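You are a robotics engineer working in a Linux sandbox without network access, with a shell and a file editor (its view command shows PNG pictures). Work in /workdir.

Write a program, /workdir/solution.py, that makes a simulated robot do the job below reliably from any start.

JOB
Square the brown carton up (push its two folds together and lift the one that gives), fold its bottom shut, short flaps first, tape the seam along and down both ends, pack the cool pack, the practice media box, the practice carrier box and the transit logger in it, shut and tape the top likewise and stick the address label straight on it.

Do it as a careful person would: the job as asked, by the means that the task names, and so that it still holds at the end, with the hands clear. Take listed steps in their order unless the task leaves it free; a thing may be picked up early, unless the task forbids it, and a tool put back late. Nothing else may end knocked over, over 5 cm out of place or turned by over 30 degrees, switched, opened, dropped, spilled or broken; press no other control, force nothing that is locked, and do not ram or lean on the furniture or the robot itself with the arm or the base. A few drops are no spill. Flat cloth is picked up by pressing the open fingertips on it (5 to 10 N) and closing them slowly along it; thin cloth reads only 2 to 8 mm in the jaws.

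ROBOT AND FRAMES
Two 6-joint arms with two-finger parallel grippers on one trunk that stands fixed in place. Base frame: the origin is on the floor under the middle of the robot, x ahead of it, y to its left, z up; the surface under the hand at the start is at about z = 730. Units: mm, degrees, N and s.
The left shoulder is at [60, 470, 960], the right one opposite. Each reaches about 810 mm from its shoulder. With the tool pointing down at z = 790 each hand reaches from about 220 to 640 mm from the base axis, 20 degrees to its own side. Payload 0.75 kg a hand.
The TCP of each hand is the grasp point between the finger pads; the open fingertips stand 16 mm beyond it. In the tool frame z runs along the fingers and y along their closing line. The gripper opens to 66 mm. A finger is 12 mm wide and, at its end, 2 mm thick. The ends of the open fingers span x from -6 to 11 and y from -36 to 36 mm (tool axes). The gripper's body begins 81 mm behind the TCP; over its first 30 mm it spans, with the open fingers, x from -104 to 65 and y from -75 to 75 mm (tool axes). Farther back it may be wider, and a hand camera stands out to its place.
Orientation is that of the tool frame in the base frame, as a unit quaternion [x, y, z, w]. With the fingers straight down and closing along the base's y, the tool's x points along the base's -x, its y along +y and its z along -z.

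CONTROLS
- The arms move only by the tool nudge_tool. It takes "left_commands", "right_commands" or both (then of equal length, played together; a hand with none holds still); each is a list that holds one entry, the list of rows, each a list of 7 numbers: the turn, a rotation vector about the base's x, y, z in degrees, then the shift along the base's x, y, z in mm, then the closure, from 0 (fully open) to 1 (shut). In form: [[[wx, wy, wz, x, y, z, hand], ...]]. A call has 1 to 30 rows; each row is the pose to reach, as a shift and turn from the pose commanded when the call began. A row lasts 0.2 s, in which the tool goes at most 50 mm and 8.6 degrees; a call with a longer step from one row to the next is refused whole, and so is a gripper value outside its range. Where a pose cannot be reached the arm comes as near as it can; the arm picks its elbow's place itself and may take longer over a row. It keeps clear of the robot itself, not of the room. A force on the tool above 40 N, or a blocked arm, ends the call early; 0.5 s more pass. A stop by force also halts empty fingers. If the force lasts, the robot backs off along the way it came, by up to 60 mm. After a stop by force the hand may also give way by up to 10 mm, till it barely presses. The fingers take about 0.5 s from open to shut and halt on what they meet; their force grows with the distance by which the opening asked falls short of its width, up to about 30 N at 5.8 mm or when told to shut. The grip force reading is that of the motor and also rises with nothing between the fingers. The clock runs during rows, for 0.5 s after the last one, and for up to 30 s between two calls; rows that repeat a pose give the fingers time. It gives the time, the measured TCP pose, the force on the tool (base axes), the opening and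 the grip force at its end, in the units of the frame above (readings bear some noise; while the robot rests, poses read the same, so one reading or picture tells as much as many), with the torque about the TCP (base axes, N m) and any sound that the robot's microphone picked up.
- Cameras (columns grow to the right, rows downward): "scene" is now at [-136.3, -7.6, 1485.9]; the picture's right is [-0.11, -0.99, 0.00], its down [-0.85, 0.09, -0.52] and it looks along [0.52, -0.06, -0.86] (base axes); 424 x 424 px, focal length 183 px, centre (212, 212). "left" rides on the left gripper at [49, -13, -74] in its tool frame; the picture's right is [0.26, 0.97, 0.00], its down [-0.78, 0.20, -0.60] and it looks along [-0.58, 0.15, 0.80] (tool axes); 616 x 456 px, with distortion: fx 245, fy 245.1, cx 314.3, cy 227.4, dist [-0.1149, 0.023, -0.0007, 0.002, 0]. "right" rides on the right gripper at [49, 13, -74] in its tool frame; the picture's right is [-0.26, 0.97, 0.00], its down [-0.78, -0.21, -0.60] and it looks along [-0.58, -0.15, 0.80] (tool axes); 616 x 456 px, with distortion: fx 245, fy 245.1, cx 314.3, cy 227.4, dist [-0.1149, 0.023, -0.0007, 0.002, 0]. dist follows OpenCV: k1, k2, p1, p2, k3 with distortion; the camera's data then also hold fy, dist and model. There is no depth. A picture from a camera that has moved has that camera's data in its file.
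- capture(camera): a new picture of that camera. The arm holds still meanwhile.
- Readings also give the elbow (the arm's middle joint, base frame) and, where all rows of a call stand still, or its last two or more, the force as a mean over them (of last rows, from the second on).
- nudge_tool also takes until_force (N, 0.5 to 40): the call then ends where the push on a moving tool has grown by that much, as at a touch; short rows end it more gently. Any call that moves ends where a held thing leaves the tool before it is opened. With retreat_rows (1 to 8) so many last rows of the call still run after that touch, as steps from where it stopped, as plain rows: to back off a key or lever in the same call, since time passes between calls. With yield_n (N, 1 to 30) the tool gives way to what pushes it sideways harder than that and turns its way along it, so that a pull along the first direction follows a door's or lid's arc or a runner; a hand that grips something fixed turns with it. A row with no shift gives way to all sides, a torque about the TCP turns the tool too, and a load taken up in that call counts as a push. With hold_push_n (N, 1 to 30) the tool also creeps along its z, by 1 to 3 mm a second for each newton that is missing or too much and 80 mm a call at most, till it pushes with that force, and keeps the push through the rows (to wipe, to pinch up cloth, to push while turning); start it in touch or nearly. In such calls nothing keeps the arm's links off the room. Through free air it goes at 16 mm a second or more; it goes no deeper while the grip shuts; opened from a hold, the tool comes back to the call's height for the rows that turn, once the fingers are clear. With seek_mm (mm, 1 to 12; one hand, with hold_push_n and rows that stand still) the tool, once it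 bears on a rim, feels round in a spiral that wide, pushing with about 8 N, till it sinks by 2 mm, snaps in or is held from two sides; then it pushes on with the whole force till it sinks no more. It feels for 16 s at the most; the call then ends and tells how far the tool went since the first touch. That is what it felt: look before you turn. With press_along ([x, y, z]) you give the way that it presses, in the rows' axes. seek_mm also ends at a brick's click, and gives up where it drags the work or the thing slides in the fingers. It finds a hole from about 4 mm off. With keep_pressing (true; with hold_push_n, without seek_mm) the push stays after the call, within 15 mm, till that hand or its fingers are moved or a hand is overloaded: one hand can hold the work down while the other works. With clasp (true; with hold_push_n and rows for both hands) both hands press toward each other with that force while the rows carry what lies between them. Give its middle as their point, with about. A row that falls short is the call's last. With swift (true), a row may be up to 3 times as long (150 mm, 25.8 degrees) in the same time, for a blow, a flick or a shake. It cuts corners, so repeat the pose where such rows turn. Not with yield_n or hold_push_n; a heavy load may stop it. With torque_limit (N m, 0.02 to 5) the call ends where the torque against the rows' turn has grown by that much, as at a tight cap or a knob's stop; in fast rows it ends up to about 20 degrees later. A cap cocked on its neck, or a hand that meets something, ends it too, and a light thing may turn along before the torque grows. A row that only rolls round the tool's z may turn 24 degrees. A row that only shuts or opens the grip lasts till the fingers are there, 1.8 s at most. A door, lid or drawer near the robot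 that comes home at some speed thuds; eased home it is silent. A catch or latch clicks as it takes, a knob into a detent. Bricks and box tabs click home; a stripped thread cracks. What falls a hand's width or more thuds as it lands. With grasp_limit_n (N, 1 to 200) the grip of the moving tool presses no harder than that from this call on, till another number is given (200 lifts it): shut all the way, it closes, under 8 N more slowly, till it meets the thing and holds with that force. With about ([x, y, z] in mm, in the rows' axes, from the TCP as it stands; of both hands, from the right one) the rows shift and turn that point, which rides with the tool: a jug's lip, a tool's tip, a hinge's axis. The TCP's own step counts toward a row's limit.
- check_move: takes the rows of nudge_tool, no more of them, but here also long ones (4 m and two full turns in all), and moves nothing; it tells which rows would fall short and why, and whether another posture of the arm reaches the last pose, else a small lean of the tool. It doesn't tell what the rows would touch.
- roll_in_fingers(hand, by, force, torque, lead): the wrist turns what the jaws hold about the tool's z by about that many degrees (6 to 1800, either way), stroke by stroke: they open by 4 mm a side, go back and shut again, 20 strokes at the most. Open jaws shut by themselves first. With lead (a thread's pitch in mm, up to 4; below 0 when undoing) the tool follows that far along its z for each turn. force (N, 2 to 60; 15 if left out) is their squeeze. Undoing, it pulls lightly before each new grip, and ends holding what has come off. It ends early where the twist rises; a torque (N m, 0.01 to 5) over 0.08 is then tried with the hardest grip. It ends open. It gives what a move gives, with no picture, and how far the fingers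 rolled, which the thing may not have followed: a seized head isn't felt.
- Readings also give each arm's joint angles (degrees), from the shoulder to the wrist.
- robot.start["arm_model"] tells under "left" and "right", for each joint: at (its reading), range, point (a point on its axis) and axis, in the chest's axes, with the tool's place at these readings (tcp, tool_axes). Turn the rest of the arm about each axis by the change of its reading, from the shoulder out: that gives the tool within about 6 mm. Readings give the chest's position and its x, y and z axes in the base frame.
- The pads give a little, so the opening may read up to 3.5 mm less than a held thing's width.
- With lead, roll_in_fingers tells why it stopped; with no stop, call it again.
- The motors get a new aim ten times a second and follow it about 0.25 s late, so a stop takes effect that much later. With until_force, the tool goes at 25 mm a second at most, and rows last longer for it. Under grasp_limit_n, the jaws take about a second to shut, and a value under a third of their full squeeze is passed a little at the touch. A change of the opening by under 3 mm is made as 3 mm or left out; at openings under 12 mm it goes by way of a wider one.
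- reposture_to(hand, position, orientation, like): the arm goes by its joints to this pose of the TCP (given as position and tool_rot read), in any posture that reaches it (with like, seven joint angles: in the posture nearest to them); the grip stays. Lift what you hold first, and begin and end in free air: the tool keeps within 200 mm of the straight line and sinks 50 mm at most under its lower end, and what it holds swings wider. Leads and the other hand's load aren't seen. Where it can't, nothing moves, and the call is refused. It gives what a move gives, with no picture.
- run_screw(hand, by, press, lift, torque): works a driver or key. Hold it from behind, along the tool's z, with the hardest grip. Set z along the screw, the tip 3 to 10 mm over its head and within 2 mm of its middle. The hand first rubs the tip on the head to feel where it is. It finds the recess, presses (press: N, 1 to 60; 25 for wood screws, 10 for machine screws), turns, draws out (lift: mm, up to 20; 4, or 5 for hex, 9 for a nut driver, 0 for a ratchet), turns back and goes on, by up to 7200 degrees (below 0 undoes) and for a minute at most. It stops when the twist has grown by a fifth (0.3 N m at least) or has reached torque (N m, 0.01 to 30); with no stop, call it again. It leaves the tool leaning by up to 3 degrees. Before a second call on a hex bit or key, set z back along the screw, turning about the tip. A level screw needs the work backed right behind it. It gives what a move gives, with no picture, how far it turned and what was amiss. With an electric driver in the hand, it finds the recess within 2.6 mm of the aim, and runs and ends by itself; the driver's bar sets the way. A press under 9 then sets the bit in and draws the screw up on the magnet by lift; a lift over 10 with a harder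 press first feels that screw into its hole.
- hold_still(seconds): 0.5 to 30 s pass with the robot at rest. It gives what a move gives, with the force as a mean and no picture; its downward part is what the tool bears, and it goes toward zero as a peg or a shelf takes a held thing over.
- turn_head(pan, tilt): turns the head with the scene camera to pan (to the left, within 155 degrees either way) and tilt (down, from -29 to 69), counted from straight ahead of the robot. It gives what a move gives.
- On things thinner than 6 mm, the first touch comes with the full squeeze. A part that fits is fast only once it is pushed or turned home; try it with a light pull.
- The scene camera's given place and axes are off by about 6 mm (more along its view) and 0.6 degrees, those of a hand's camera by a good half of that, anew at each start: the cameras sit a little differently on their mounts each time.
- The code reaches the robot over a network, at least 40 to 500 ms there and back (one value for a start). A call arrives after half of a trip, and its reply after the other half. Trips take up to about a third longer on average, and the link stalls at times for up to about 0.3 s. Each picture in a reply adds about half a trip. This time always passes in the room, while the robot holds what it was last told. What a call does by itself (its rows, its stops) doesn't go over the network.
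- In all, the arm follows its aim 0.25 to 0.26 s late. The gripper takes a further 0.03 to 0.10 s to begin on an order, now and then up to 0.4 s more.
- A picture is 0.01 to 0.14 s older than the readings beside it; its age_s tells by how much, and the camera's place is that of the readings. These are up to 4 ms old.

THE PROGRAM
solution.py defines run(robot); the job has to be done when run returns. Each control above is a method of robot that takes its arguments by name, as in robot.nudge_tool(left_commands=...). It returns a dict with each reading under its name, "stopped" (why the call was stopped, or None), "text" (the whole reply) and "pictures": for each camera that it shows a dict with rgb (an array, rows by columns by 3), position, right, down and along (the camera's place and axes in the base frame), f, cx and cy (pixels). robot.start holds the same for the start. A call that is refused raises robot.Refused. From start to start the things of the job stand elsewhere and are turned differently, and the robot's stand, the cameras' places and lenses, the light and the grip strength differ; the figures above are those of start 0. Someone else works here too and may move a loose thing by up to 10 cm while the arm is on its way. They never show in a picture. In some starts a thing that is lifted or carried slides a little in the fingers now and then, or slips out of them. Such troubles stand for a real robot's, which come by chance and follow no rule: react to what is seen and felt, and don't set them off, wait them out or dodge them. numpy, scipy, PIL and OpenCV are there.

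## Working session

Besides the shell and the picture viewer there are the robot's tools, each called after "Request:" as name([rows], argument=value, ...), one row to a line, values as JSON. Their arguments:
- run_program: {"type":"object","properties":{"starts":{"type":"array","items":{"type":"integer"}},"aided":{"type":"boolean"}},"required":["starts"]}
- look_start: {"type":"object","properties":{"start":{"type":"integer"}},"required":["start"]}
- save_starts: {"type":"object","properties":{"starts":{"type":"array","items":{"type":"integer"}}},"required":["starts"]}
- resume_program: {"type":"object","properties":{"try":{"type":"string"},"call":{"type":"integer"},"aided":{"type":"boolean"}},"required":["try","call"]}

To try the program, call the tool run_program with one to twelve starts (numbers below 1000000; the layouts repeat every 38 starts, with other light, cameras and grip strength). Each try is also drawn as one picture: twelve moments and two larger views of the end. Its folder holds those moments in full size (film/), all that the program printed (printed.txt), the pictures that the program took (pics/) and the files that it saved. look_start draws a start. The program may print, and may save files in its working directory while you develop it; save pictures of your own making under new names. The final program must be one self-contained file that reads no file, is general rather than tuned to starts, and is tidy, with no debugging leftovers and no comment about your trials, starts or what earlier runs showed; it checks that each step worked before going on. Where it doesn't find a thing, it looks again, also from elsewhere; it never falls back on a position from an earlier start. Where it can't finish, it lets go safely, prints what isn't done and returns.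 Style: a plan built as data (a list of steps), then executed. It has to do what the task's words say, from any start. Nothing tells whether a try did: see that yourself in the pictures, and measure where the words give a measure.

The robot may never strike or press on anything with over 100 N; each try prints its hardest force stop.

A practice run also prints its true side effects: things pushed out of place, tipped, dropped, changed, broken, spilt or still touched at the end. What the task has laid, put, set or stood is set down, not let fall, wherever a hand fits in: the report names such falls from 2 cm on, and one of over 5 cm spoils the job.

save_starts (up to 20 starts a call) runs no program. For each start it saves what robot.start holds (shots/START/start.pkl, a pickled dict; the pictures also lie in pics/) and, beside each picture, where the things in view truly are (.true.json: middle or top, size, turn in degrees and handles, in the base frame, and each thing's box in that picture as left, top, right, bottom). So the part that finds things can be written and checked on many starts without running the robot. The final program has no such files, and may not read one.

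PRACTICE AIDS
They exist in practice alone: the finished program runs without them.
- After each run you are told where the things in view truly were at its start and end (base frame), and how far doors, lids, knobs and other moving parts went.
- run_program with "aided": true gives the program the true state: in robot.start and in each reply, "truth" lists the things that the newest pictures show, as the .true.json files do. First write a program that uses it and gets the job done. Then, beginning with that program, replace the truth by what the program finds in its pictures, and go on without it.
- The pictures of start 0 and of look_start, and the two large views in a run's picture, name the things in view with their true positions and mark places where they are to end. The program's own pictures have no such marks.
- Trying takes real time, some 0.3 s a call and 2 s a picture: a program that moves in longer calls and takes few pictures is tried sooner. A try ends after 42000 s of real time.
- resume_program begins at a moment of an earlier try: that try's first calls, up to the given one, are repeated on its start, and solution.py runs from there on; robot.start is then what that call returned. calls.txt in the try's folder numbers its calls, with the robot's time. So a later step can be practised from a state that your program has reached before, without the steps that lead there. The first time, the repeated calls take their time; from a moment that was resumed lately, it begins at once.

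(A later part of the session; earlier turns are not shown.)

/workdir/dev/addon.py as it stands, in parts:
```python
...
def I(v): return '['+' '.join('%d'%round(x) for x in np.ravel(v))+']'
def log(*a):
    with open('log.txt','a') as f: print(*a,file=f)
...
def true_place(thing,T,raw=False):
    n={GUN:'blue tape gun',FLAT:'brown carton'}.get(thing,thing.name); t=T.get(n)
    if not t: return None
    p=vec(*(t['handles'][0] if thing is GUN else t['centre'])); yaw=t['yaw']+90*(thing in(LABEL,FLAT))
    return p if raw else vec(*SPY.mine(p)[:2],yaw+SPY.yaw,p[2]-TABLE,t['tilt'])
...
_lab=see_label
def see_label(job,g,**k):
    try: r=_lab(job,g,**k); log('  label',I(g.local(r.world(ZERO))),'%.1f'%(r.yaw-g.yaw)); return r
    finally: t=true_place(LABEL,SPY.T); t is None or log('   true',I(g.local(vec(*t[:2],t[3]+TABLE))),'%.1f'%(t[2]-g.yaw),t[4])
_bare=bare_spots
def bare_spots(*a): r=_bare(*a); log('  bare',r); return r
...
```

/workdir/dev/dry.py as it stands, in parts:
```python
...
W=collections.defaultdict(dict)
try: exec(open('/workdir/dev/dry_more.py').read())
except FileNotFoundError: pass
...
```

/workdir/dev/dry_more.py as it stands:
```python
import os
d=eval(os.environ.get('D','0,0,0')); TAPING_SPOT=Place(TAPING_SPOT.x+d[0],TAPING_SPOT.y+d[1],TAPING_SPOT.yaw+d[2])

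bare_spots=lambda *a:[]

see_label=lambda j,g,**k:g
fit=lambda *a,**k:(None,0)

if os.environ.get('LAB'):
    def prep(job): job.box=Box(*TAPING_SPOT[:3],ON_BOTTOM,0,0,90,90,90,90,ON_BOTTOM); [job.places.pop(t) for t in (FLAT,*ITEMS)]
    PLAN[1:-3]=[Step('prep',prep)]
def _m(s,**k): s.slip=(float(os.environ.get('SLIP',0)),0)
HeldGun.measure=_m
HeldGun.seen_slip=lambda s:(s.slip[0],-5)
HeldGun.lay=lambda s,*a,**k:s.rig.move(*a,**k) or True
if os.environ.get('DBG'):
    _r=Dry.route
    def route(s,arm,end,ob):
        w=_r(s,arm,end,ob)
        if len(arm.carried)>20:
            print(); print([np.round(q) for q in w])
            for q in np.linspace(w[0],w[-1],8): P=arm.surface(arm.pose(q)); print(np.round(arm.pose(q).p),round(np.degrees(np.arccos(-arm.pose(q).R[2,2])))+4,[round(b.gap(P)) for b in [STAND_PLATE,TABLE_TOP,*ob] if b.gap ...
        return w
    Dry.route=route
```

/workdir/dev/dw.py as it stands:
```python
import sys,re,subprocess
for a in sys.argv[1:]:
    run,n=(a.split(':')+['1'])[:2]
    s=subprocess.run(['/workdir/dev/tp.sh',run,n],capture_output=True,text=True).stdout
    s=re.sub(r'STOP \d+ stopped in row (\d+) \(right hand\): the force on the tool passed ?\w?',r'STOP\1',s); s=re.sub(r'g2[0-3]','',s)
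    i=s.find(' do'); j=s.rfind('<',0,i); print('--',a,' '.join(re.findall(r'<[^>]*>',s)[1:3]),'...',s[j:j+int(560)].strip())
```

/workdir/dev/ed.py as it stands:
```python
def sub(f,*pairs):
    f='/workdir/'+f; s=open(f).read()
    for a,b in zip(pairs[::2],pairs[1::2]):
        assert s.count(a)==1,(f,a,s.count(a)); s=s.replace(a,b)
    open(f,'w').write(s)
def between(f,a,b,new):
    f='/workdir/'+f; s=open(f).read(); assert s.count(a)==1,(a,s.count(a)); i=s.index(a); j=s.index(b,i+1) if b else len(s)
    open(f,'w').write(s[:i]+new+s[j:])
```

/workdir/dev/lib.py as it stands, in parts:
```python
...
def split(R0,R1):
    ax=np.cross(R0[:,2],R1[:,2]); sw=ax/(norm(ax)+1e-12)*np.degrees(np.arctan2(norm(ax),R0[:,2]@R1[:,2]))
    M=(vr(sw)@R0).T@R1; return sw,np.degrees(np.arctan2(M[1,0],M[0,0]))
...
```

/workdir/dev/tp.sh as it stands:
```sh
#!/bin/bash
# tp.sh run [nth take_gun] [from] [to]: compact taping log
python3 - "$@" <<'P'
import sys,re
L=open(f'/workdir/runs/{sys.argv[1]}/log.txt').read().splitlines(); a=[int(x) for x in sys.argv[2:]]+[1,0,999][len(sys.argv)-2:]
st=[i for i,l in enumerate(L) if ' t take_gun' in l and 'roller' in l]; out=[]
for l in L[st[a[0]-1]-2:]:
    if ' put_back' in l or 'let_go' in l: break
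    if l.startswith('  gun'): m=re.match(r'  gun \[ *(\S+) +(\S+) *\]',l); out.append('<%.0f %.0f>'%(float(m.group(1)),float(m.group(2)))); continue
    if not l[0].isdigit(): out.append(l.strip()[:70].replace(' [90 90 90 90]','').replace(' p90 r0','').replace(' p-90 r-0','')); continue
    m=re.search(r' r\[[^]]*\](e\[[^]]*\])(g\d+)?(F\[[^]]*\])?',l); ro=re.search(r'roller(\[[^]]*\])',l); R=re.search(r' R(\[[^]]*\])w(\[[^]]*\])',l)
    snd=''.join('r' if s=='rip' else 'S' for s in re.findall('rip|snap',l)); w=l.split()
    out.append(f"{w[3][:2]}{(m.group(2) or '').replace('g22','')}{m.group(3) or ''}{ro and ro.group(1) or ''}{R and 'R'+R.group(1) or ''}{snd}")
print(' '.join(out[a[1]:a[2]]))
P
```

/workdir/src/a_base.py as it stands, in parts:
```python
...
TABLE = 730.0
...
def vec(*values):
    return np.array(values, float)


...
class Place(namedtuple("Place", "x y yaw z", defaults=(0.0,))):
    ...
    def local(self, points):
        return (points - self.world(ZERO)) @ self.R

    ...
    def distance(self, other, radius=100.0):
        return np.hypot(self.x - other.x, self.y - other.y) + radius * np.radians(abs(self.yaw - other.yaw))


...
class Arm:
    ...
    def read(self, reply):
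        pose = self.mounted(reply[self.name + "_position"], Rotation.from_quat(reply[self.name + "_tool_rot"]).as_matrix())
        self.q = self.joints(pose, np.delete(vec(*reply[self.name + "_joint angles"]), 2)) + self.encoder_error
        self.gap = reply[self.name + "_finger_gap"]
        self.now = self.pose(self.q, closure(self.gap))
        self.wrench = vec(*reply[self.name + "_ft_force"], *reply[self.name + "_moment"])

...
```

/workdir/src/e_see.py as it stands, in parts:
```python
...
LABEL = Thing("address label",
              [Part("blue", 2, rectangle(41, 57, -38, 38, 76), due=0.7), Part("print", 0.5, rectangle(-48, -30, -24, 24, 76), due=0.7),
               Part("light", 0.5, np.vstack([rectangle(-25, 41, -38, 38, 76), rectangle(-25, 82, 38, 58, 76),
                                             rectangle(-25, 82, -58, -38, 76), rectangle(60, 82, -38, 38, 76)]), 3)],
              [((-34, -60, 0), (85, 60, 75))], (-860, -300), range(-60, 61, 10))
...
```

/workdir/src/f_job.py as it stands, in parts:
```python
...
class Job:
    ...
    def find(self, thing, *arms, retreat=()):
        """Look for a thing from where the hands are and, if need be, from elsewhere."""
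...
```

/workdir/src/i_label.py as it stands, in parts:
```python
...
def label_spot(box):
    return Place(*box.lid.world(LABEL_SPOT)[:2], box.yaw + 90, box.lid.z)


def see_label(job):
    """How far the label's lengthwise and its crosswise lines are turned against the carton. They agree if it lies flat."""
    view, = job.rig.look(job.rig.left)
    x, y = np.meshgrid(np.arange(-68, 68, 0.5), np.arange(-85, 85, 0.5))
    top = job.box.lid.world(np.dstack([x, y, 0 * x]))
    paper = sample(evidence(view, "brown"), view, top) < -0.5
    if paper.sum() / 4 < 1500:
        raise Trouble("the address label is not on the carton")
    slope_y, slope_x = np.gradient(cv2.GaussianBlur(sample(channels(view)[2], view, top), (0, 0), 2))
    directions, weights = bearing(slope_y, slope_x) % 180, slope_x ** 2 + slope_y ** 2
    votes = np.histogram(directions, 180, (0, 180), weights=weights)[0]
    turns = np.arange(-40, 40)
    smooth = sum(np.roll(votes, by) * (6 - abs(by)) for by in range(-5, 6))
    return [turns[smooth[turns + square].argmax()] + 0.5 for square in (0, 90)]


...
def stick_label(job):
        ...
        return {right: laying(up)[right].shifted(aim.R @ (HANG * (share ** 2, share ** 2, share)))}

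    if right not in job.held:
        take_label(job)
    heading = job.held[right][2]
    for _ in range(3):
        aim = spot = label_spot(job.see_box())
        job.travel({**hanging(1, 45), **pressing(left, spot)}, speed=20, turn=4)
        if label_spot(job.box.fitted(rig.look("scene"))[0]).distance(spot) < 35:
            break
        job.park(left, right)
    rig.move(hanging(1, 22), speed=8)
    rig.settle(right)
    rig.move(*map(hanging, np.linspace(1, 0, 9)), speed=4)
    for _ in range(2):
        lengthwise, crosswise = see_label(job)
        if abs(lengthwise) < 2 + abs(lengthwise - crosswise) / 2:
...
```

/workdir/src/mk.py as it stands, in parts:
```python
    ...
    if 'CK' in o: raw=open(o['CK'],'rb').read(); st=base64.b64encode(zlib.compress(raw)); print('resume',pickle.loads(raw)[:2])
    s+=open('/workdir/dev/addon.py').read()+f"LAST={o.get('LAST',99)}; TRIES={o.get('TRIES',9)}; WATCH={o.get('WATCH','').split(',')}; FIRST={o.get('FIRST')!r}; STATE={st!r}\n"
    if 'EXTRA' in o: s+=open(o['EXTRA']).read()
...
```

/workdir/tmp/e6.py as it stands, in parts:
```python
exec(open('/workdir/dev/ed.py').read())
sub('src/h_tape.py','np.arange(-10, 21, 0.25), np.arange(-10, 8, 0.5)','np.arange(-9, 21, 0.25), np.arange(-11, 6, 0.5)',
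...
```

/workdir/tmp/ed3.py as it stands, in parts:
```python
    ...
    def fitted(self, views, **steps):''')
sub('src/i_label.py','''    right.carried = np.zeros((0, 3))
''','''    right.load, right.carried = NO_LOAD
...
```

```bash
cd /workdir && cat > tmp/e1.py <<'E'
exec(open('dev/ed.py').read())
sub('src/i_label.py','.distance(spot) < 35','.distance(spot) < 14')
between('dev/addon.py','def see_label(job,g,**k):','_bare=bare_spots','''def see_label(job):
    g=label_spot(job.box)
    try: r=_lab(job); log('  label',r); return r
    finally: t=true_place(LABEL,SPY.T); t is None or log('   true',I(g.local(vec(*t[:2],t[3]+TABLE))),'%.1f'%(t[2]-g.yaw),t[4])
''')
sub('dev/dry_more.py','see_label=lambda j,g,**k:g','see_label=lambda j:[0,0]')
E
python3 tmp/e1.py; python3 src/mk.py final; (timeout 550 python3 dev/dry.py "[11]" 2>&1 | tail -8 | cut -c1-200); cat src/h_tape.py
```

```text
set_down:179 l box 11:3 n1
set_down:177 l box 11:7 n1
set_down:182 l box 11:5 n1
set_down:183 l box 11:7 n1
fold_near_flap:370 r box 11:6 n1
slide_box:206 r tape 11:2 n1
slide_box:207 r tape 11:2 n1
take_label:56 r address 11:3 n1


# ---------------------------------------------------------------- taping

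TAPING_SPOT = Place(402, -120, 16)
GUN_GRIP, GUN_ROLLER, GUN_WEIGHT = vec(45, 0, 20), vec(234, -33, 29), vec(125, 10, 29)
GUN_HOLD = rot_y(-4) @ DOWN
GUN_ALOFT = vec(43, -18, 122, -104, 116, -10)
BEHIND_THE_ROLL = -8  # a slip at which the hand's camera loses sight of the roller
GUN_YAWS = 14, 17  # the wrist can follow the whole seam only between these
WALL = HALF_LENGTH + 12  # where the roller's axis is when it touches an end wall
LANDING = -101  # where it comes down on the top
HEADINGS = (-100, -25, 60, 88, 108, 119), (3, -5, -15, -24, -32, -38)  # places along the seam, and how the gun leans there


class HeldGun:
    """How the tape gun sits in the right hand, and the strokes that its roller makes on the carton."""

    def __init__(self, job):
        self.job, self.rig, self.arm = job, job.rig, job.rig.right
        self.slip = (0.0, 0.0)
        self.overhang = self.aside = 0.0
        self.laid = LANDING

    def in_tool(self, points, slip):
        return (points - GUN_GRIP + X * self.overhang) @ rotation((0, *slip)).T @ GUN_HOLD

    def seen_slip(self):
        """How far the gun has turned in the fingers, by where its roller's black end shows."""
        view, = self.rig.look(self.arm)
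        level = colours(view)[2]
        darkness = 1 - level / (cv2.morphologyEx(level, cv2.MORPH_CLOSE, np.ones((21, 1))) + 0.03)
        slips = list(itertools.product(np.arange(-9, 21, 0.25), np.arange(-11, 6, 0.5)))
        face = GUN_ROLLER + skin((-8, -9, 25), (8, 9, 25), 4)
        points = np.array([self.in_tool(face, slip) for slip in slips]) @ self.arm.now.R.T + self.arm.now.p
        scores = sample(darkness, view, points).mean(1)
        hidden = scores.max() < 0.55
        if hidden and self.slip[0] > 4 or not 15 < self.arm.gap < 28:
            raise Trouble("the tape gun has slipped")
        return (BEHIND_THE_ROLL, self.slip[1]) if hidden else slips[scores.argmax()]

    def measure(self, rolling=False):
        """A roller that bears on the card does not skid: following it sideways past upright would only tip the gun over."""
        pitch, twist = self.seen_slip()
        self.slip = np.clip(pitch, min(self.slip[0], -1), max(self.slip[0], 2)) if rolling else pitch, twist

    def at(self, y, z, heading=None, force=(0, 0)):
        """The roller at y along the seam and z above it, the gun's head turned from straight down toward y."""
        c, s = cos_sin(np.interp(y, *HEADINGS) if heading is None else heading)
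        lid, righting = self.job.box.lid, rot_y(np.clip(self.slip[0], -4, 6) - self.slip[0])
        R = rot_z(np.clip(lid.yaw, *GUN_YAWS) - lid.yaw) @ frame(-X, (0, s, -c)) @ righting @ GUN_HOLD
        return {self.arm: lid.pose((self.aside, y, z), R, self.in_tool(GUN_ROLLER, self.slip), (0, *force), SHUT)}

    def roller(self, slip=None):
        return self.job.box.lid.local(self.arm.now.p + self.arm.now.R @ self.in_tool(GUN_ROLLER, slip or self.slip))

    def lay(self, *stations, **pace):
        """Move, and tell whether tape was heard to come off the roll."""
        before = self.rig.heard.count("rip")
        self.rig.move(*stations, **pace)
        return self.rig.heard.count("rip") > before

    def insist(self, stroke, *arguments):
        """Make a stroke, if need be again and a little to either side, till it lays tape."""
        for attempt, self.aside in enumerate((self.aside, -4, 4)):
            with contextlib.suppress(Overload):
                if stroke(attempt, *arguments):
                    return
        raise Trouble("no tape comes off the gun")

    def up_the_end(self, attempt):
        self.rig.move(self.at(-WALL - 16, -50), speed=12, turn=3)
        self.rig.settle(self.arm, within=3, tries=2)
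        self.rig.move(self.at(2 + 4 * attempt - WALL, -50, force=(8, 0)), speed=3)
        return self.lay(self.at(2 + 4 * attempt - WALL, -8, force=(8, 0)), speed=4)

    def land(self, y):
        self.rig.move(self.at(self.roller()[1], 27), speed=6, turn=3)
        self.rig.move(self.at(y, 25), speed=8, turn=3)
        self.measure()
        self.rig.move(self.at(y, 22), speed=5, turn=3)
        self.rig.settle(self.arm, tries=2)
        self.rig.move(self.at(y, 12, force=(0.5, -8)), speed=3)

    def roll(self, end):
        """Roll along the top for as long as tape comes. The pressure is reckoned anew from the height felt on the way."""
        start = self.roller()[1]
        for y in np.linspace(start, end, int(abs(end - start) / 22) + 2):
            self.measure(rolling=True)
            _, felt, z = self.roller()
            if self.lay(self.at(y, np.clip(z, 6, 20), force=(1.5, -9)), speed=5, turn=2):
                self.laid = self.roller()[1]
            if self.roller()[1] < (felt + y) / 2 - 8:
                raise Trouble("the roller is caught")
            if self.roller()[1] > self.laid + 33:
                return False
        return True

    def along_the_top(self, attempt, end):
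        if attempt:
            self.land(max(self.laid - 40, LANDING))
        return self.roll(end)

    def down_the_end(self, attempt):
        """Just below the corner the roller is drawn against the wall till the gun is seen to give in the fingers."""
        if attempt:
            self.withdraw()
            self.land(70)
        self.roll(108)
        self.rig.move(self.at(118, 12, force=(1.5, -6)), self.at(WALL + 2, 9, -42, (1, -1)), speed=3, turn=2)
        self.measure()
        z, push = -14, 1
        self.rig.move(self.at(WALL + 6, z, -45), speed=4, turn=2)
        height = self.roller()[2]
        for _ in range(6):
            z, push = z + np.clip(-9 - height, -8, 4), push + 1.5
            self.rig.move(self.at(WALL - 2, z, -49, (-push, 0)), speed=3, turn=2)
            slip = self.seen_slip()
            height = self.roller(slip)[2]
            if height > 2:
                return False
            if slip[1] < self.slip[1] - 2.2 - attempt:
                break
        stroke = (self.at(WALL - 2, z - height - depth, -54, (-push - 1, -1)) for depth in (28, 56))
        return self.lay(*stroke, speed=4, turn=1.5) and self.roller(self.seen_slip())[2] < -42

    def withdraw(self):
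        """Take the roller off the wall that it may be on, and up."""
        _, y, z = self.roller()
        if z < 10 and abs(y) > 100:
            y = np.sign(y) * (WALL + 10)
        self.rig.move(self.at(y, z), self.at(y, max(z, 32)), speed=6, turn=2)

    def cut(self):
        """Tip the blade against the tape and draw the gun away."""
        z = self.roller()[2]
        self.rig.move(self.at(WALL - 5, z, -34, (-7, 0)), speed=3, turn=2)
        self.rig.move(self.at(WALL + 16, z + 5), self.at(WALL + 16, 45), self.at(0, 70), self.at(-145, 60), speed=14, turn=3)


def gun_way(job, place):
    """Stations by which the gun leaves the table. It is tipped onto its head, for held level it would swivel in the fingers."""
    arm, blocks = job.rig.right, job.obstacles()

    def tipped(angle, aside):
        c, s = cos_sin(angle)
        foot = place.toward(Place(255, place.y + aside, 0), angle / 72)
        return foot.pose(GUN_GRIP * (1, 1, c) + Z * 204 * s, rot_y(angle) @ GUN_HOLD, grip=SHUT)

    def room(way):
        return min(block.gap(arm.surface(pose)) for pose in way[3:] for block in blocks)

    way = max(([tipped(angle, aside) for angle in range(8, 73, 8)] for aside in range(-30, 76, 15)), key=room)
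    return [{arm: pose} for pose in (*way, way[-1].shifted((-105, 0, 86)), arm.pose(GUN_ALOFT, SHUT))]


def take_gun(job):
    rig, arm = job.rig, job.rig.right

    def hand(place, lift=0.0):
        return {arm: place.pose(GUN_GRIP + Z * lift, GUN_HOLD, grip=closure(38))}

    place = job.approach(GUN, *(lambda place, lift=lift: hand(place, lift) for lift in (95, 42, 0)), within=1.5)
    if arm.miss() > 6:
        raise Trouble("the fingers do not get down round the tape gun's handle")
    pose = arm.goal
    rig.move({arm: pose.gripping(SHUT)}, hold=3)
    del job.places[GUN]
    job.held[arm] = GUN, place, pose
    gun = HeldGun(job)
    gun.measure()
    arm.carried = gun.in_tool(np.vstack([skin(*block, pitch=45) for block in GUN.bulk]), gun.slip)
    arm.load = (4.5, gun.in_tool(GUN_WEIGHT, gun.slip))
    *tipping, aloft = gun_way(job, place)
    rig.move(*tipping, speed=11, turn=3)
    rig.travel(aloft, [], speed=14, turn=4)
    return gun


def put_back(job, arm):
    thing, place, pose = job.held[arm]
    way = gun_way(job, place)[::-1] if thing is GUN else [{arm: pose.shifted(Z * 65).gripping(SHUT)}]
    job.travel(way[0], speed=16, turn=4)
    if thing is GUN:
        job.rig.travel(way[1], [], speed=16, turn=4)
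        job.rig.move(*way[2:], speed=11, turn=3)
    set_down(job, arm, pose)
    job.places[thing] = place


def bare_spots(box, views):
    """The spots along the seam and down both ends where the card shows no stronger colour than beside them."""
    spots = [(views, y, 0) for y in range(-102, 103, 12)]
    spots += [([view], side * HALF_LENGTH, -depth) for view, side in zip(views[1:], (1, -1)) for depth in (12, 22, 32, 40)]

    def taped(view, y, z):
        on, beside = (np.median(sample(colours(view)[1], view, box.lid.world([[(side * x, y, z) for x in xs] for side in (1, -1)])))
                      for xs in ((8, 12, 16), (33, 38, 43)))
        return on > 1.2 * beside

    return [(y, z) for witnesses, y, z in spots if not any(taped(view, y, z) for view in witnesses)]


def tape_seam(job):
    """The left hand holds the flaps shut while the right one runs the gun up one end, along the seam and down the other."""
    rig, (left, right) = job.rig, job.rig.arms

    def astride(box, z, press=0.0):
        middle = FLAP / 2 * (cos_sin(box.near)[1] - cos_sin(box.far)[1]) * min(z / 50, 1)
        return {left: box.lid.tip((middle, 70, z), rot_z(-8) @ sideways(left, 28), -Z * press)}

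    def on_far_flap(z, press=0.0):
        return {left: job.box.lid.tip((60, 92, z), rot_z(-42) @ sideways(left, 68), -Z * press, SHUT)}

    def run_the_gun():
        gun.measure()
        gun.insist(gun.up_the_end)
        rig.move(gun.at(-WALL - 3, 10, force=(3, 1)), gun.at(-WALL, 26), speed=5)
        gun.land(LANDING)
        gun.insist(gun.along_the_top, -62)
        gun.overhang = np.clip(gun.roller()[2] - 12, -10, 15)
        gun.insist(gun.along_the_top, -25)
        rig.move(astride(job.box, 45), speed=6)
        rig.move(on_far_flap(35), speed=15)
        rig.settle(left, tries=2)
        rig.move(on_far_flap(0, 12), speed=5)
        gun.insist(gun.along_the_top, 92)
        gun.insist(gun.down_the_end)
        gun.cut()

    slide_box(job, TAPING_SPOT, 12)
    job.park(right)
    box = job.approach(None, lambda box: astride(box, 95))
    rig.move(astride(box, 62), speed=20)
    rig.settle(left, tries=2)
    rig.move(astride(box, 0, 10), speed=6)
    job.box = box._replace(**dict.fromkeys(FLAPS, 90))
    job.see_box()
    gun = take_gun(job)
    job.travel(gun.at(-145, 55), speed=14, turn=3.5)
    try:
        run_the_gun()
    except Trouble:
        gun.withdraw()
        raise
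    rig.move(on_far_flap(50), speed=8)
    put_back(job, right)
    views = inspect(job)
    if bare_spots(job.box, views):
        raise Trouble("the tape has gaps")
    job.box = job.box._replace(**dict.fromkeys(FLAPS, 90))
```

```bash
cd /workdir && python3 dev/dw.py 100_start17:1 100_start17:2 100_start17:3 100_start14 100_start15:2 100_start11 2>&1 | cut -c1-190; grep -n "^!!\|^== 7\|^== 17" runs/100_start{14,15,17}/log.txt | cut -c1-120
```

```text
-- 100_start17:1 <5 1> <6 2> ... <0 2> rog19[-1 103 11] dog19[-1 133 13]R[10 142 10] <1 0> dog19[2 133 -6]R[9 136 -5] dog19[7 120 -9]R[16 126 -11] <1 0> dog19[7 120 -9]R[14 124 -10] <0 -0> d
-- 100_start17:2 <4 1> ... <4 1> up[3 -141 -48] up[1 -142 -50] up[-2 -114 -49] up[-4 -108 -9] up[-4 -143 -49] up[-4 -143 -49] up[-6 -108 -49] up[-8 -105 -10] up[4 -142 -50] up[4 -142 -50] up
-- 100_start17:3 <1 0> <1 2> ... <-3 3> ro[-2 101 9]r do[-3 136 6]R[-9 151 -1] <-4 -2> do[1 136 -12]R[3 135 -12] do[3 126 -10]R[5 127 -10] <-4 -2> do[4 121 -6]R[-4 129 -8] <-4 6> wi[-4 140 2
-- 100_start14 <3 1> <6 0> ... <-8 -1> ro[-6 99 8] do[-7 135 7]R[-5 135 9]r <-8 -1> do[-2 133 -11]R[2 133 -10] do[2 124 -9]R[4 125 -8]r <-8 -1> do[2 122 -9]R[6 125 -10] <-8 -1> do[1 120 -10]
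-- 100_start15:2 <4 0> <6 2> ... <-8 1> ro[0 99 6] do[-3 135 4]R[-30 138 5] <-8 1> do[2 134 -13]R[-1 138 -14] do[5 123 -11]R[1 127 -14] <-8 1> do[4 122 -12]R[1 127 -16] <-8 1> do[5 121 -12]R
-- 100_start11 <11 2> <12 6> ... <-3 0> ro[-3 101 8] do[-3 136 10]R[-10 141 12] <-3 -0> do[0 133 -8]R[1 134 -4] do[3 125 -10]R[4 127 -8] <-3 -1> do[3 124 -10]R[2 127 -9] <-3 -2> do[4 122 -11
runs/100_start14/log.txt:84:!! the carton sprang back out of square
runs/100_start14/log.txt:155:== 7 tape the bottom call 239 clock 372 22:28:34
runs/100_start14/log.txt:313:!! no tape comes off the gun
runs/100_start14/log.txt:610:== 17 tape the top call 816 clock 1285 22:48:25
runs/100_start14/log.txt:753:!! the address label is not on the carton
runs/100_start14/log.txt:766:!! the address label is not on the carton
runs/100_start14/log.txt:779:!! the address label is not on the carton
runs/100_start15/log.txt:53:!! stopped in row 5 (left hand): the held thing left the tool
runs/100_start15/log.txt:164:== 7 tape the bottom call 225 clock 308 22:27:39
runs/100_start15/log.txt:374:!! stopped in row 4 (left hand): the held thing left the tool
runs/100_start15/log.txt:446:== 17 tape the top call 589 clock 825 22:38:12
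runs/100_start15/log.txt:600:!! no tape comes off the gun
runs/100_start15/log.txt:731:!! the address label is not on the carton
runs/100_start15/log.txt:744:!! the address label is not on the carton
runs/100_start15/log.txt:757:!! the address label is not on the carton
runs/100_start17/log.txt:148:== 7 tape the bottom call 218 clock 372 22:28:22
runs/100_start17/log.txt:268:!! no tape comes off the gun
runs/100_start17/log.txt:349:!! no tape comes off the gun
runs/100_start17/log.txt:477:!! the tape gun has slipped
```

```bash
cd /workdir && cat dev/dw.py; sed -n 66,70p dev/addon.py | cut -c1-330; python3 dev/dw.py 100_start17:1 100_start17:2 100_start17:3 | sed 's/g19//g; s/g20//g; s/g2[0-9]//g' | cut -c1-2300
```

```text
import sys,re,subprocess
for a in sys.argv[1:]:
    run,n=(a.split(':')+['1'])[:2]
    s=subprocess.run(['/workdir/dev/tp.sh',run,n],capture_output=True,text=True).stdout
    s=re.sub(r'STOP \d+ stopped in row (\d+) \(right hand\): the force on the tool passed ?\w?',r'STOP\1',s); s=re.sub(r'g2[0-3]','',s)
    i=s.find(' do'); j=s.rfind('<',0,i); print('--',a,' '.join(re.findall(r'<[^>]*>',s)[1:3]),'...',s[j:j+int(560)].strip())
def gun_truth(s,r,*a):
    t=SPY.T.get('blue tape gun'); out=''
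    if t:
        o,c=(GUN_HOLD@s.arm.now.R.T@(SPY.mine(vec(*p))-s.arm.now.p) for p in (t['handles'][0],t['centre'])); w=np.degrees(np.cross(unit((93,17.5,0)),unit(c-o))); out='T'+I((*(o+rotation(w)@vec(46,0,0)),*w[1:]))
    log('  gun',vec(*r),I(GUN_HOLD@s.in_tool(GUN_ROLLER,r)-GUN_ROLLER+GUN_GRIP),out)
-- 100_start17:1 <5 1> <6 2> ... <0 2> ro[-1 103 11] do[-1 133 13]R[10 142 10] <1 0> do[2 133 -6]R[9 136 -5] do[7 120 -9]R[16 126 -11] <1 0> do[7 120 -9]R[14 124 -10] <0 -0> do[8 116 -9]R[11 125 -13] <-0 -2> do[10 112 -6]R[8 124 -13] <-1 -3> do[11 107 -50]R[5 122 -61] wi[-2 138 30] la[-2 140 32] la[-2 72 28] <0 -0> la[-1 71 25] la[-5 69 22] la[-5 73 11]r <-1 -0> ro[-7 75 11] <-2 0> ro[-6 80 10]r <-2 2> ro[-6 98 10]r do[-8 133 8]R[-6 141 6] <-3 0> do[-5 132 -9]R[3 135 -9] do[-1 121 -8]R[7 125 -8] <-3 -0> do[0 120 -9]R[8 124 -10] <-3 -0> do[
-- 100_start17:2 <4 1> ... <4 1> up[3 -141 -48] up[1 -142 -50] up[-2 -114 -49] up[-4 -108 -9] up[-4 -143 -49] up[-4 -143 -49] up[-6 -108 -49] up[-8 -105 -10] up[4 -142 -50] up[4 -142 -50] up[3 -106 -50] up[0 -104 -11] wi[4 -137 30] !! no tape comes off the gun
-- 100_start17:3 <1 0> <1 2> ... <-3 3> ro[-2 101 9]r do[-3 136 6]R[-9 151 -1] <-4 -2> do[1 136 -12]R[3 135 -12] do[3 126 -10]R[5 127 -10] <-4 -2> do[4 121 -6]R[-4 129 -8] <-4 6> wi[-4 140 27] la[-3 143 31] la[-3 72 23] <7 6> la[-5 72 23] la[-4 71 23] la[-3 74 14] wi[-5 76 29] !! the tape gun has slipped
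```

```bash
cd /workdir && cat dev/tp.sh; for n in 1 3; do echo "--- $n"; dev/tp.sh 100_start17 $n | sed 's/g19//g; s/g2[0-3]//g' | cut -c1-2600; done; grep "^  box\|^== [78]" runs/100_start17/log.txt | sed -n '/== 7/,$p' | cut -c1-110
```

```text
#!/bin/bash
# tp.sh run [nth take_gun] [from] [to]: compact taping log
python3 - "$@" <<'P'
import sys,re
L=open(f'/workdir/runs/{sys.argv[1]}/log.txt').read().splitlines(); a=[int(x) for x in sys.argv[2:]]+[1,0,999][len(sys.argv)-2:]
st=[i for i,l in enumerate(L) if ' t take_gun' in l and 'roller' in l]; out=[]
for l in L[st[a[0]-1]-2:]:
    if ' put_back' in l or 'let_go' in l: break
    if l.startswith('  gun'): m=re.match(r'  gun \[ *(\S+) +(\S+) *\]',l); out.append('<%.0f %.0f>'%(float(m.group(1)),float(m.group(2)))); continue
    if not l[0].isdigit(): out.append(l.strip()[:70].replace(' [90 90 90 90]','').replace(' p90 r0','').replace(' p-90 r-0','')); continue
    m=re.search(r' r\[[^]]*\](e\[[^]]*\])(g\d+)?(F\[[^]]*\])?',l); ro=re.search(r'roller(\[[^]]*\])',l); R=re.search(r' R(\[[^]]*\])w(\[[^]]*\])',l)
    snd=''.join('r' if s=='rip' else 'S' for s in re.findall('rip|snap',l)); w=l.split()
    out.append(f"{w[3][:2]}{(m.group(2) or '').replace('g22','')}{m.group(3) or ''}{ro and ro.group(1) or ''}{R and 'R'+R.group(1) or ''}{snd}")
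print(' '.join(out[a[1]:a[2]]))
P
--- 1
<-2 1> ta[-228 -270 -64] ta[-7 -313 320] ta[3 -145 58] <5 1> up[3 -141 -45] up[2 -142 -50] up[-1 -121 -51] up[-3 -118 -10]rr ru[0 -127 25] la[0 -128 26] la[0 -104 23] <6 2> la[0 -103 21] la[2 -101 23] la[5 -102 16]r <6 0> ro[-1 -96 16] <6 0> ro[3 -78 17]r <5 0> ro[3 -61 16]r <5 0> ro[3 -59 12] <5 0> ro[3 -44 12]r <5 0> ro[3 -28 12]r ru[3 -26 12] ru[3 -27 12] ru[3 -26 12] ru[3 -26 12] <5 0> ro[2 -27 12] <5 0> ro[2 -9 12]r <4 0> ro[3 9 12]r <4 0> ro[1 31 11]r <3 1> ro[1 46 10]r <1 2> ro[0 67 11]r <-0 1> ro[0 85 10]r <-0 2> ro[0 83 11] <0 2> ro[0 91 12]r <0 2> ro[-1 103 11] do[-1 133 13]R[10 142 10] <1 0> do[2 133 -6]R[9 136 -5] do[7 120 -9]R[16 126 -11] <1 0> do[7 120 -9]R[14 124 -10] <0 -0> do[8 116 -9]R[11 125 -13] <-0 -2> do[10 112 -6]R[8 124 -13] <-1 -3> do[11 107 -50]R[5 122 -61] wi[-2 138 30] la[-2 140 32] la[-2 72 28] <0 -0> la[-1 71 25] la[-5 69 22] la[-5 73 11]r <-1 -0> ro[-7 75 11] <-2 0> ro[-6 80 10]r <-2 2> ro[-6 98 10]r do[-8 133 8]R[-6 141 6] <-3 0> do[-5 132 -9]R[3 135 -9] do[-1 121 -8]R[7 125 -8] <-3 -0> do[0 120 -9]R[8 124 -10] <-3 -0> do[3 116 -9]R[5 124 -12] <-4 -2> do[3 115 -9]R[5 123 -12] <-4 -2> do[5 109 -8]R[7 124 -18] <-4 -4> do[8 103 -44]R[10 125 -61] STOP 370 stopped in row 5 (right hand): the force on the tool passed i wi[11 118 25]S !! no tape comes off the gun
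--- 3
<-1 2> ta[-250 -265 -66] ta[-26 -310 323] ta[3 -144 58] <1 0> up[3 -141 -46] up[0 -142 -51] up[-1 -118 -49]r up[-4 -114 -11]r ru[-1 -123 25]r la[-1 -122 28] la[1 -99 25] <1 2> la[1 -101 21] la[1 -101 21] la[2 -99 11]r <-0 2> ro[0 -92 9]r <-2 -0> ro[1 -76 11] <-2 -1> ro[1 -58 11]r <-2 -1> ro[2 -54 12] <-2 -1> ro[1 -40 12]r <-2 -1> ro[2 -26 12]r ru[2 -25 12] ru[2 -25 12] ru[2 -25 12] ru[2 -25 12] <-2 -1> ro[3 -25 12] <-3 -1> ro[1 -7 12]r <-3 -1> ro[3 10 12]r <-3 -1> ro[2 28 12]r <-3 -1> ro[1 47 12]r <-3 -0> ro[0 65 12]r <-3 -1> ro[-2 86 7] <-3 2> ro[-1 78 11]r <-3 3> ro[-2 101 9]r do[-3 136 6]R[-9 151 -1] <-4 -2> do[1 136 -12]R[3 135 -12] do[3 126 -10]R[5 127 -10] <-4 -2> do[4 121 -6]R[-4 129 -8] <-4 6> wi[-4 140 27] la[-3 143 31] la[-3 72 23] <7 6> la[-5 72 23] la[-4 71 23] la[-3 74 14] wi[-5 76 29] !! the tape gun has slipped
== 7 tape the bottom call 218 clock 372 22:28:22
  box [355 -28 13 126] s-2 [46 52 80 79] 0.98 T[357 -29 15 126] p90 r0 s-2 bb52 fb46 lb88 rb88
  box [352 -26 16 126] s-2 [46 52 80 79] 0.99 T[357 -29 15 126] p90 r0 s-2 bb52 fb46 lb88 rb88
  box [407 -116 15 126] s-2 [46 52 80 79] 0.97 T[410 -118 16 126] p90 r-0 s-2 bb51 fb46 lb88 rb88
  box [409 -119 15 126] s-2 [46 52 80 79] 0.97 T[410 -118 16 126] p90 r0 s-2 bb51 fb46 lb88 rb88
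  box [413 -115 16 126] s-2 [90 90 90 90] 0.99 T[414 -117 16 126] p90 r-0 s-2 bb90 fb90 lb90 rb90
  box [416 -135 15 126] s2 [90 90 90 90] 0.98 T[417 -136 15 126] p90 r-0 s-2 bb90 fb90 lb90 rb90
  box [415 -131 14 126] s2 [87 87 93 67] 0.98 T[417 -136 15 126] p90 r-0 s-2 bb90 fb90 lb90 rb90
  box [415 -131 14 126] s2 [34 32 93 67] 0.97 T[417 -136 15 126] p90 r-0 s-2 bb90 fb90 lb90 rb90
  box [416 -132 15 126] s2 [34 32 90 67] 0.85 T[417 -136 15 126] p90 r0 s-2 bb90 fb90 lb90 rb90
  box [414 -140 15 126] s2 [34 32 90 67] 0.90 T[417 -136 15 126] p90 r-0 s-2 bb90 fb90 lb90 rb90
  box [415 -119 21 126] s2 [34 32 90 67] 0.87 T[417 -114 21 126] p90 r-0 s-2 bb90 fb90 lb90 rb90
  box [416 -121 20 126] s2 [34 32 90 67] 0.86 T[417 -114 21 126] p90 r-0 s-2 bb90 fb90 lb90 rb90
  box [415 -121 21 126] s2 [34 32 90 67] 0.89 T[417 -114 21 126] p90 r-0 s-2 bb90 fb90 lb90 rb90
  box [412 -121 20 126] s2 [34 32 90 67] 0.87 T[415 -115 21 126] p90 r-0 s-2 bb90 fb90 lb89 rb89
  box [412 -122 20 126] s2 [34 32 90 67] 0.85 T[415 -115 21 126] p90 r-0 s-2 bb90 fb90 lb89 rb89
  box [412 -121 21 126] s2 [34 32 90 67] 0.89 T[415 -115 21 126] p90 r-0 s-2 bb90 fb90 lb89 rb89
  box [412 -120 20 126] s2 [34 32 90 67] 0.87 T[415 -114 21 126] p90 r0 s-2 bb90 fb90 lb89 rb89
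  box [415 -114 20 126] s2 [34 32 90 67] 0.97 T[415 -114 21 126] p90 r0 s-2 bb90 fb90 lb89 rb89
  box [416 -116 19 126] s2 [90 90 90 90] 0.99 T[417 -117 21 126] p90 r0 s-2 bb90 fb90 lb89 rb89
  box [418 -115 20 126] s2 [90 90 90 90] 0.99 T[418 -118 21 126] p90 r-0 s-2 bb90 fb90 rb90
  box [415 -114 20 126] s2 [85 86 92 76] 0.98 T[418 -118 21 126] p90 r-0 s-2 bb90 fb90 lb90 rb90
  box [415 -114 20 126] s2 [84 28 92 76] 0.98 T[418 -118 21 126] p90 r-0 s-2 bb90 fb90 lb90 rb90
  box [415 -124 20 126] s2 [84 28 90 76] 0.90 T[418 -118 21 126] p90 r-0 s-2 bb90 fb90 lb90 rb90
  box [415 -124 20 126] s2 [84 28 90 76] 0.93 T[418 -118 21 126] p90 r0 s-2 bb90 fb90 lb90 rb90
  box [413 -115 22 126] s2 [84 28 90 76] 0.90 T[416 -113 21 126] p90 r0 s-2 bb90 fb90 lb90 rb90
  box [413 -120 20 126] s2 [84 28 90 76] 0.90 T[416 -113 21 126] p90 r0 s-2 bb90 fb90 lb90 rb90
  box [413 -120 20 126] s2 [84 28 90 76] 0.93 T[416 -113 21 126] p90 r0 s-2 bb90 fb90 lb90 rb90
  box [412 -118 21 126] s2 [84 28 90 76] 0.90 T[415 -115 20 126] p90 r0 s-2 bb90 fb90 lb90 rb90
  box [411 -118 21 126] s2 [84 28 90 76] 0.89 T[415 -115 20 126] p90 r0 s-2 bb90 fb90 lb90 rb90
  box [413 -122 20 126] s2 [84 28 90 76] 0.93 T[415 -115 20 126] p90 r0 s-2 bb90 fb90 lb90 rb90
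  box [412 -119 20 126] s2 [84 28 90 76] 0.90 T[416 -114 20 126] p90 r0 s-2 bb90 fb90 lb89 rb89
  box [414 -112 19 126] s2 [84 28 90 76] 0.97 T[416 -114 20 126] p90 r0 s-2 bb90 fb90 lb89 rb89
  box [414 -116 19 126] s2 [90 90 90 90] 0.99 T[417 -116 21 126] p90 r0 s-2 bb90 fb90 lb90 rb90
  box [418 -112 19 126] s1 [90 90 90 90] 0.99 T[419 -116 20 126] p90 r0 s-2 bb90 fb90 lb90 rb90
  box [416 -113 20 126] s1 [85 85 84 79] 0.98 T[419 -116 20 126] p90 r0 s-2 bb90 fb90 lb90 rb90
  box [416 -113 20 126] s1 [85 29 84 79] 0.98 T[419 -116 20 126] p90 r0 s-2 bb90 fb90 lb90 rb90
```

```bash
cd /workdir && cat > dev/dw.py <<'E'
import sys,re,subprocess
for a in sys.argv[1:]:
    run,n=(a.split(':')+['1'])[:2]
    s=subprocess.run(['/workdir/dev/tp.sh',run,n],capture_output=True,text=True).stdout
    s=re.sub(r'STOP \d+ stopped in row (\d+) \(right hand\): the force on the tool passed ?\w?',r'STOP\1',s); s=re.sub(r'g(19|2[0-3])','',s)
    i=s.find(' do'); j=s.rfind('<',0,i); j=s.rfind('<',0,j); t=s[j:]
    t=re.sub(r'do(F\[[^]]*\])?\[[^]]*\]R','R',t); t=re.sub(r' (la|wi)\[[^]]*\](?= )','',t); t=re.sub(r'<-?\d+ (-?\d+)>',r'<\1>',t)
    print('--',a,' '.join(re.findall(r'<[^>]*>',s)[1:3]),re.findall(r'<[^>]*>',s[j:])[0],'...',t.strip().replace('> ','>').replace(' <','<'))
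E
python3 dev/dw.py 100_start11:{1,2} 100_start14:{1,2,3} 100_start15:{1,2,3} | cut -c1-1100; grep -n "R'+\|' R'" dev/addon.py | cut -c1-420
```

```text
-- 100_start11:1 <11 2> <12 6> <-3 0> ... <0>ro[-2 91 9]r<0>ro[-3 101 8] R[-10 141 12]<-0>R[1 134 -4] R[4 127 -8]<-1>R[2 127 -9]<-2>R[3 127 -11]<6>R[1 127 -18]r<6>R[-2 128 -26]r<-6>R[2 128 -61]Sr<-5>cu[6 116 -47]S cu[4 -144 63] ta[3 -144 63]
-- 100_start11:2 <4 0> <4 2> <-2 2> ... <2>ro[-6 82 13]<2>ro[-7 97 12]r R[-8 135 9]<1>R[0 137 -11] R[2 128 -14]<0>R[3 128 -14]<0>R[2 127 -15]<-0>R[6 127 -15]r<-2>R[7 127 -59]rrSr<-2>cu[0 116 -45]rS cu[-1 -146 62] ta[0 -145 62]
-- 100_start14:1 <3 1> <6 0> <-8 -1> ... <-1>ro[-4 84 9]<-1>ro[-6 99 8] R[-5 135 9]r<-1>R[2 133 -10] R[4 125 -8]r<-1>R[6 125 -10]<-1>R[3 127 -14]<-1>R[4 126 -17]<6><-2>la[-6 72 12]r<-1>ro[-6 73 12]<0>ro[-5 83 11]r<1>ro[-7 102 10]r R[-7 140 8]<0>R[2 137 -8] R[6 124 -13]<-2>R[6 125 -11]<-2>R[6 124 -10]<-2>R[4 125 -11]<-4>R[-5 126 -61]<-1>la[2 72 13]r<-1>ro[2 74 13]<-0>ro[2 82 12]r<0>ro[1 101 11]r R[1 136 8]<-0>R[7 135 -9] R[12 125 -12]r<-1>R[12 123 -11]<-2>R[12 126 -16]<-2>R[13 125 -17]<-4>R[11 126 -19]<6>!! no tape comes off the gun
-- 100_start14:2 <-0 0> <-0 2> <-1 0> ... <0>ro[2 86 12]<0>ro[2 102 12]r R[4 136 10]<0>R[9 136 -8] R[12 124 -11]<0>R[14 124 -11]<0>R[13 124 -12]<-1>R[13 123 -15]<-2>R[15 125 -16]<-4>R[13 124 -58]<-4>la[-6 72 12]Sr<-4>ro[-6 70 12]<-4>ro[-6 82 10]<-1>ro[-6 99 11]rr R[-4 135 8]<-2>R[-5 133 -10] R[-2 124 -11]<-3>R[-3 124 -11]<-4>R[-2 126 -13]<-3>R[-4 125 -15]r<-3>R[-1 126 -14]<-5>R[2 125 -14]<-6>R[8 125 -62]rr<-9>cu[2 111 -42]S cu[-5 -146 64] ta[-5 -146 64]
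-- 100_start14:3 <4 2> <5 4> <-6 2> ... <2>ro[-3 87 10]r<2>ro[-5 100 9]r R[-4 147 1]<-2>R[1 139 -14] R[4 125 -11]<-0>R[3 126 -11]<-1>R[2 128 -14]<-1>R[2 126 -19]r<-4>R[-1 128 -23]r<6>R[-3 126 -27]<6>R[4 127 -82]SrSrSr<6>cu[-6 131 -67] cu[-5 -144 56]S ta[-5 -144 56]
-- 100_start15:1 <3 0> <4 1> <-1 0> ... <0>ro[3 86 11]<0>ro[2 100 11]r R[-1 135 8]<-0>R[4 131 -4] R[5 127 -16]<0>R[6 125 -12]<0>R[6 125 -13]<-0>R[7 126 -15]<-2>R[10 127 -17]r<-4>R[14 126 -61]rr<-6>cu[12 111 -41]S cu[0 -147 64] ta[0 -147 64]
-- 100_start15:2 <4 0> <6 2> <-8 1> ... <1>ro[0 82 9]<1>ro[0 99 6] R[-30 138 5]<1>R[-1 138 -14] R[1 127 -14]<1>R[1 127 -16]<1>R[0 128 -16]<1>R[-1 128 -18]<1>R[-7 127 -20]<1>R[-10 127 -21]Sr<6>R[-12 128 -70]S<1>la[-7 72 14]r<1>ro[-8 78 14]<1>ro[-9 87 13]<1>ro[-9 97 12]r R[-11 135 7]<1>R[-8 134 -12] R[-6 126 -12]<1>R[-7 128 -15]<1>R[-6 125 -15]<1>R[-10 127 -19]<1>R[-13 128 -22]<1>R[-18 128 -23]<6>R[-22 128 -70]S<1>la[5 75 14]r<1>ro[1 83 13]<1>ro[2 89 13]<1>ro[3 97 11]r R[0 137 6]<1>R[5 135 -12] R[8 127 -13]<1>R[7 126 -13]<1>R[7 126 -16]<1>R[2 127 -21]<1>R[-5 129 -24]<1>R[-6 127 -22]r<6>R[-7 127 -69]S !! no tape comes off the gun
-- 100_start15:3 <3 0> <4 1> <-0 0> ... <0>ro[0 89 11]<1>ro[0 100 12]r R[-1 137 10]<0>R[2 136 -9] R[6 127 -14]<-0>R[5 128 -16]<-0>R[5 127 -14]<-0>R[5 128 -15]<-1>R[4 127 -18]r<-4>R[0 128 -58]rrSr<-7>cu[8 112 -41]S cu[-2 -146 62] ta[-2 -146 62]
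53:                extra='R'+I(job.box.lid.local(c+G@rotation(w)@vec(141,-50.5,0)))+'w'+I(w[1:])+' '+extra
```

```bash
cd /workdir && for a in "17 1" "17 2" "17 3" "15 1" "15 2" "14 1" "11 1" "11 2"; do set -- $a; echo -n "$a: "; dev/tp.sh 100_start$1 $2 | grep -o "\(ta\|up\|do\)\(g[0-9]*\)\?" | sed 's/^\(..\)$/\1g22/; s/g//' | tr '\n' ' '; echo; done
```

```text
17 1: ta19 ta19 ta19 up19 up19 up20 up20 do19 do19 do19 do19 do20 do20 do20 do19 do19 do19 do19 do19 do19 do20 do21 ta22 
17 2: ta22 ta22 ta22 up22 up22 up22 up22 up22 up22 up22 up22 up22 up22 up22 up22 ta22 
17 3: ta20 ta20 ta20 up20 up20 up20 up21 do20 do20 do20 do20 ta22 
15 1: ta22 ta22 ta22 up22 up22 up22 up22 do22 do22 do22 do22 do22 do22 do23 do23 ta22 
15 2: ta22 ta22 ta22 up22 up22 up22 up22 do22 do22 do22 do22 do22 do22 do22 do23 do23 do22 do22 do22 do22 do22 do22 do23 do23 do23 do22 do22 do22 do22 do22 do22 do23 do23 do23 ta22 
14 1: ta22 ta22 ta22 up22 up22 up22 up22 do22 do22 do22 do22 do22 do22 do22 do22 do22 do22 do22 do22 do22 do22 do22 do22 do22 do22 do22 do23 ta22 
11 1: ta21 ta21 ta21 up21 up21 up22 up22 do22 do22 do22 do22 do22 do21 do21 do22 ta21 
11 2: ta20 ta20 ta20 up20 up20 up20 up20 do20 do20 do20 do20 do20 do20 do21 ta20 
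```

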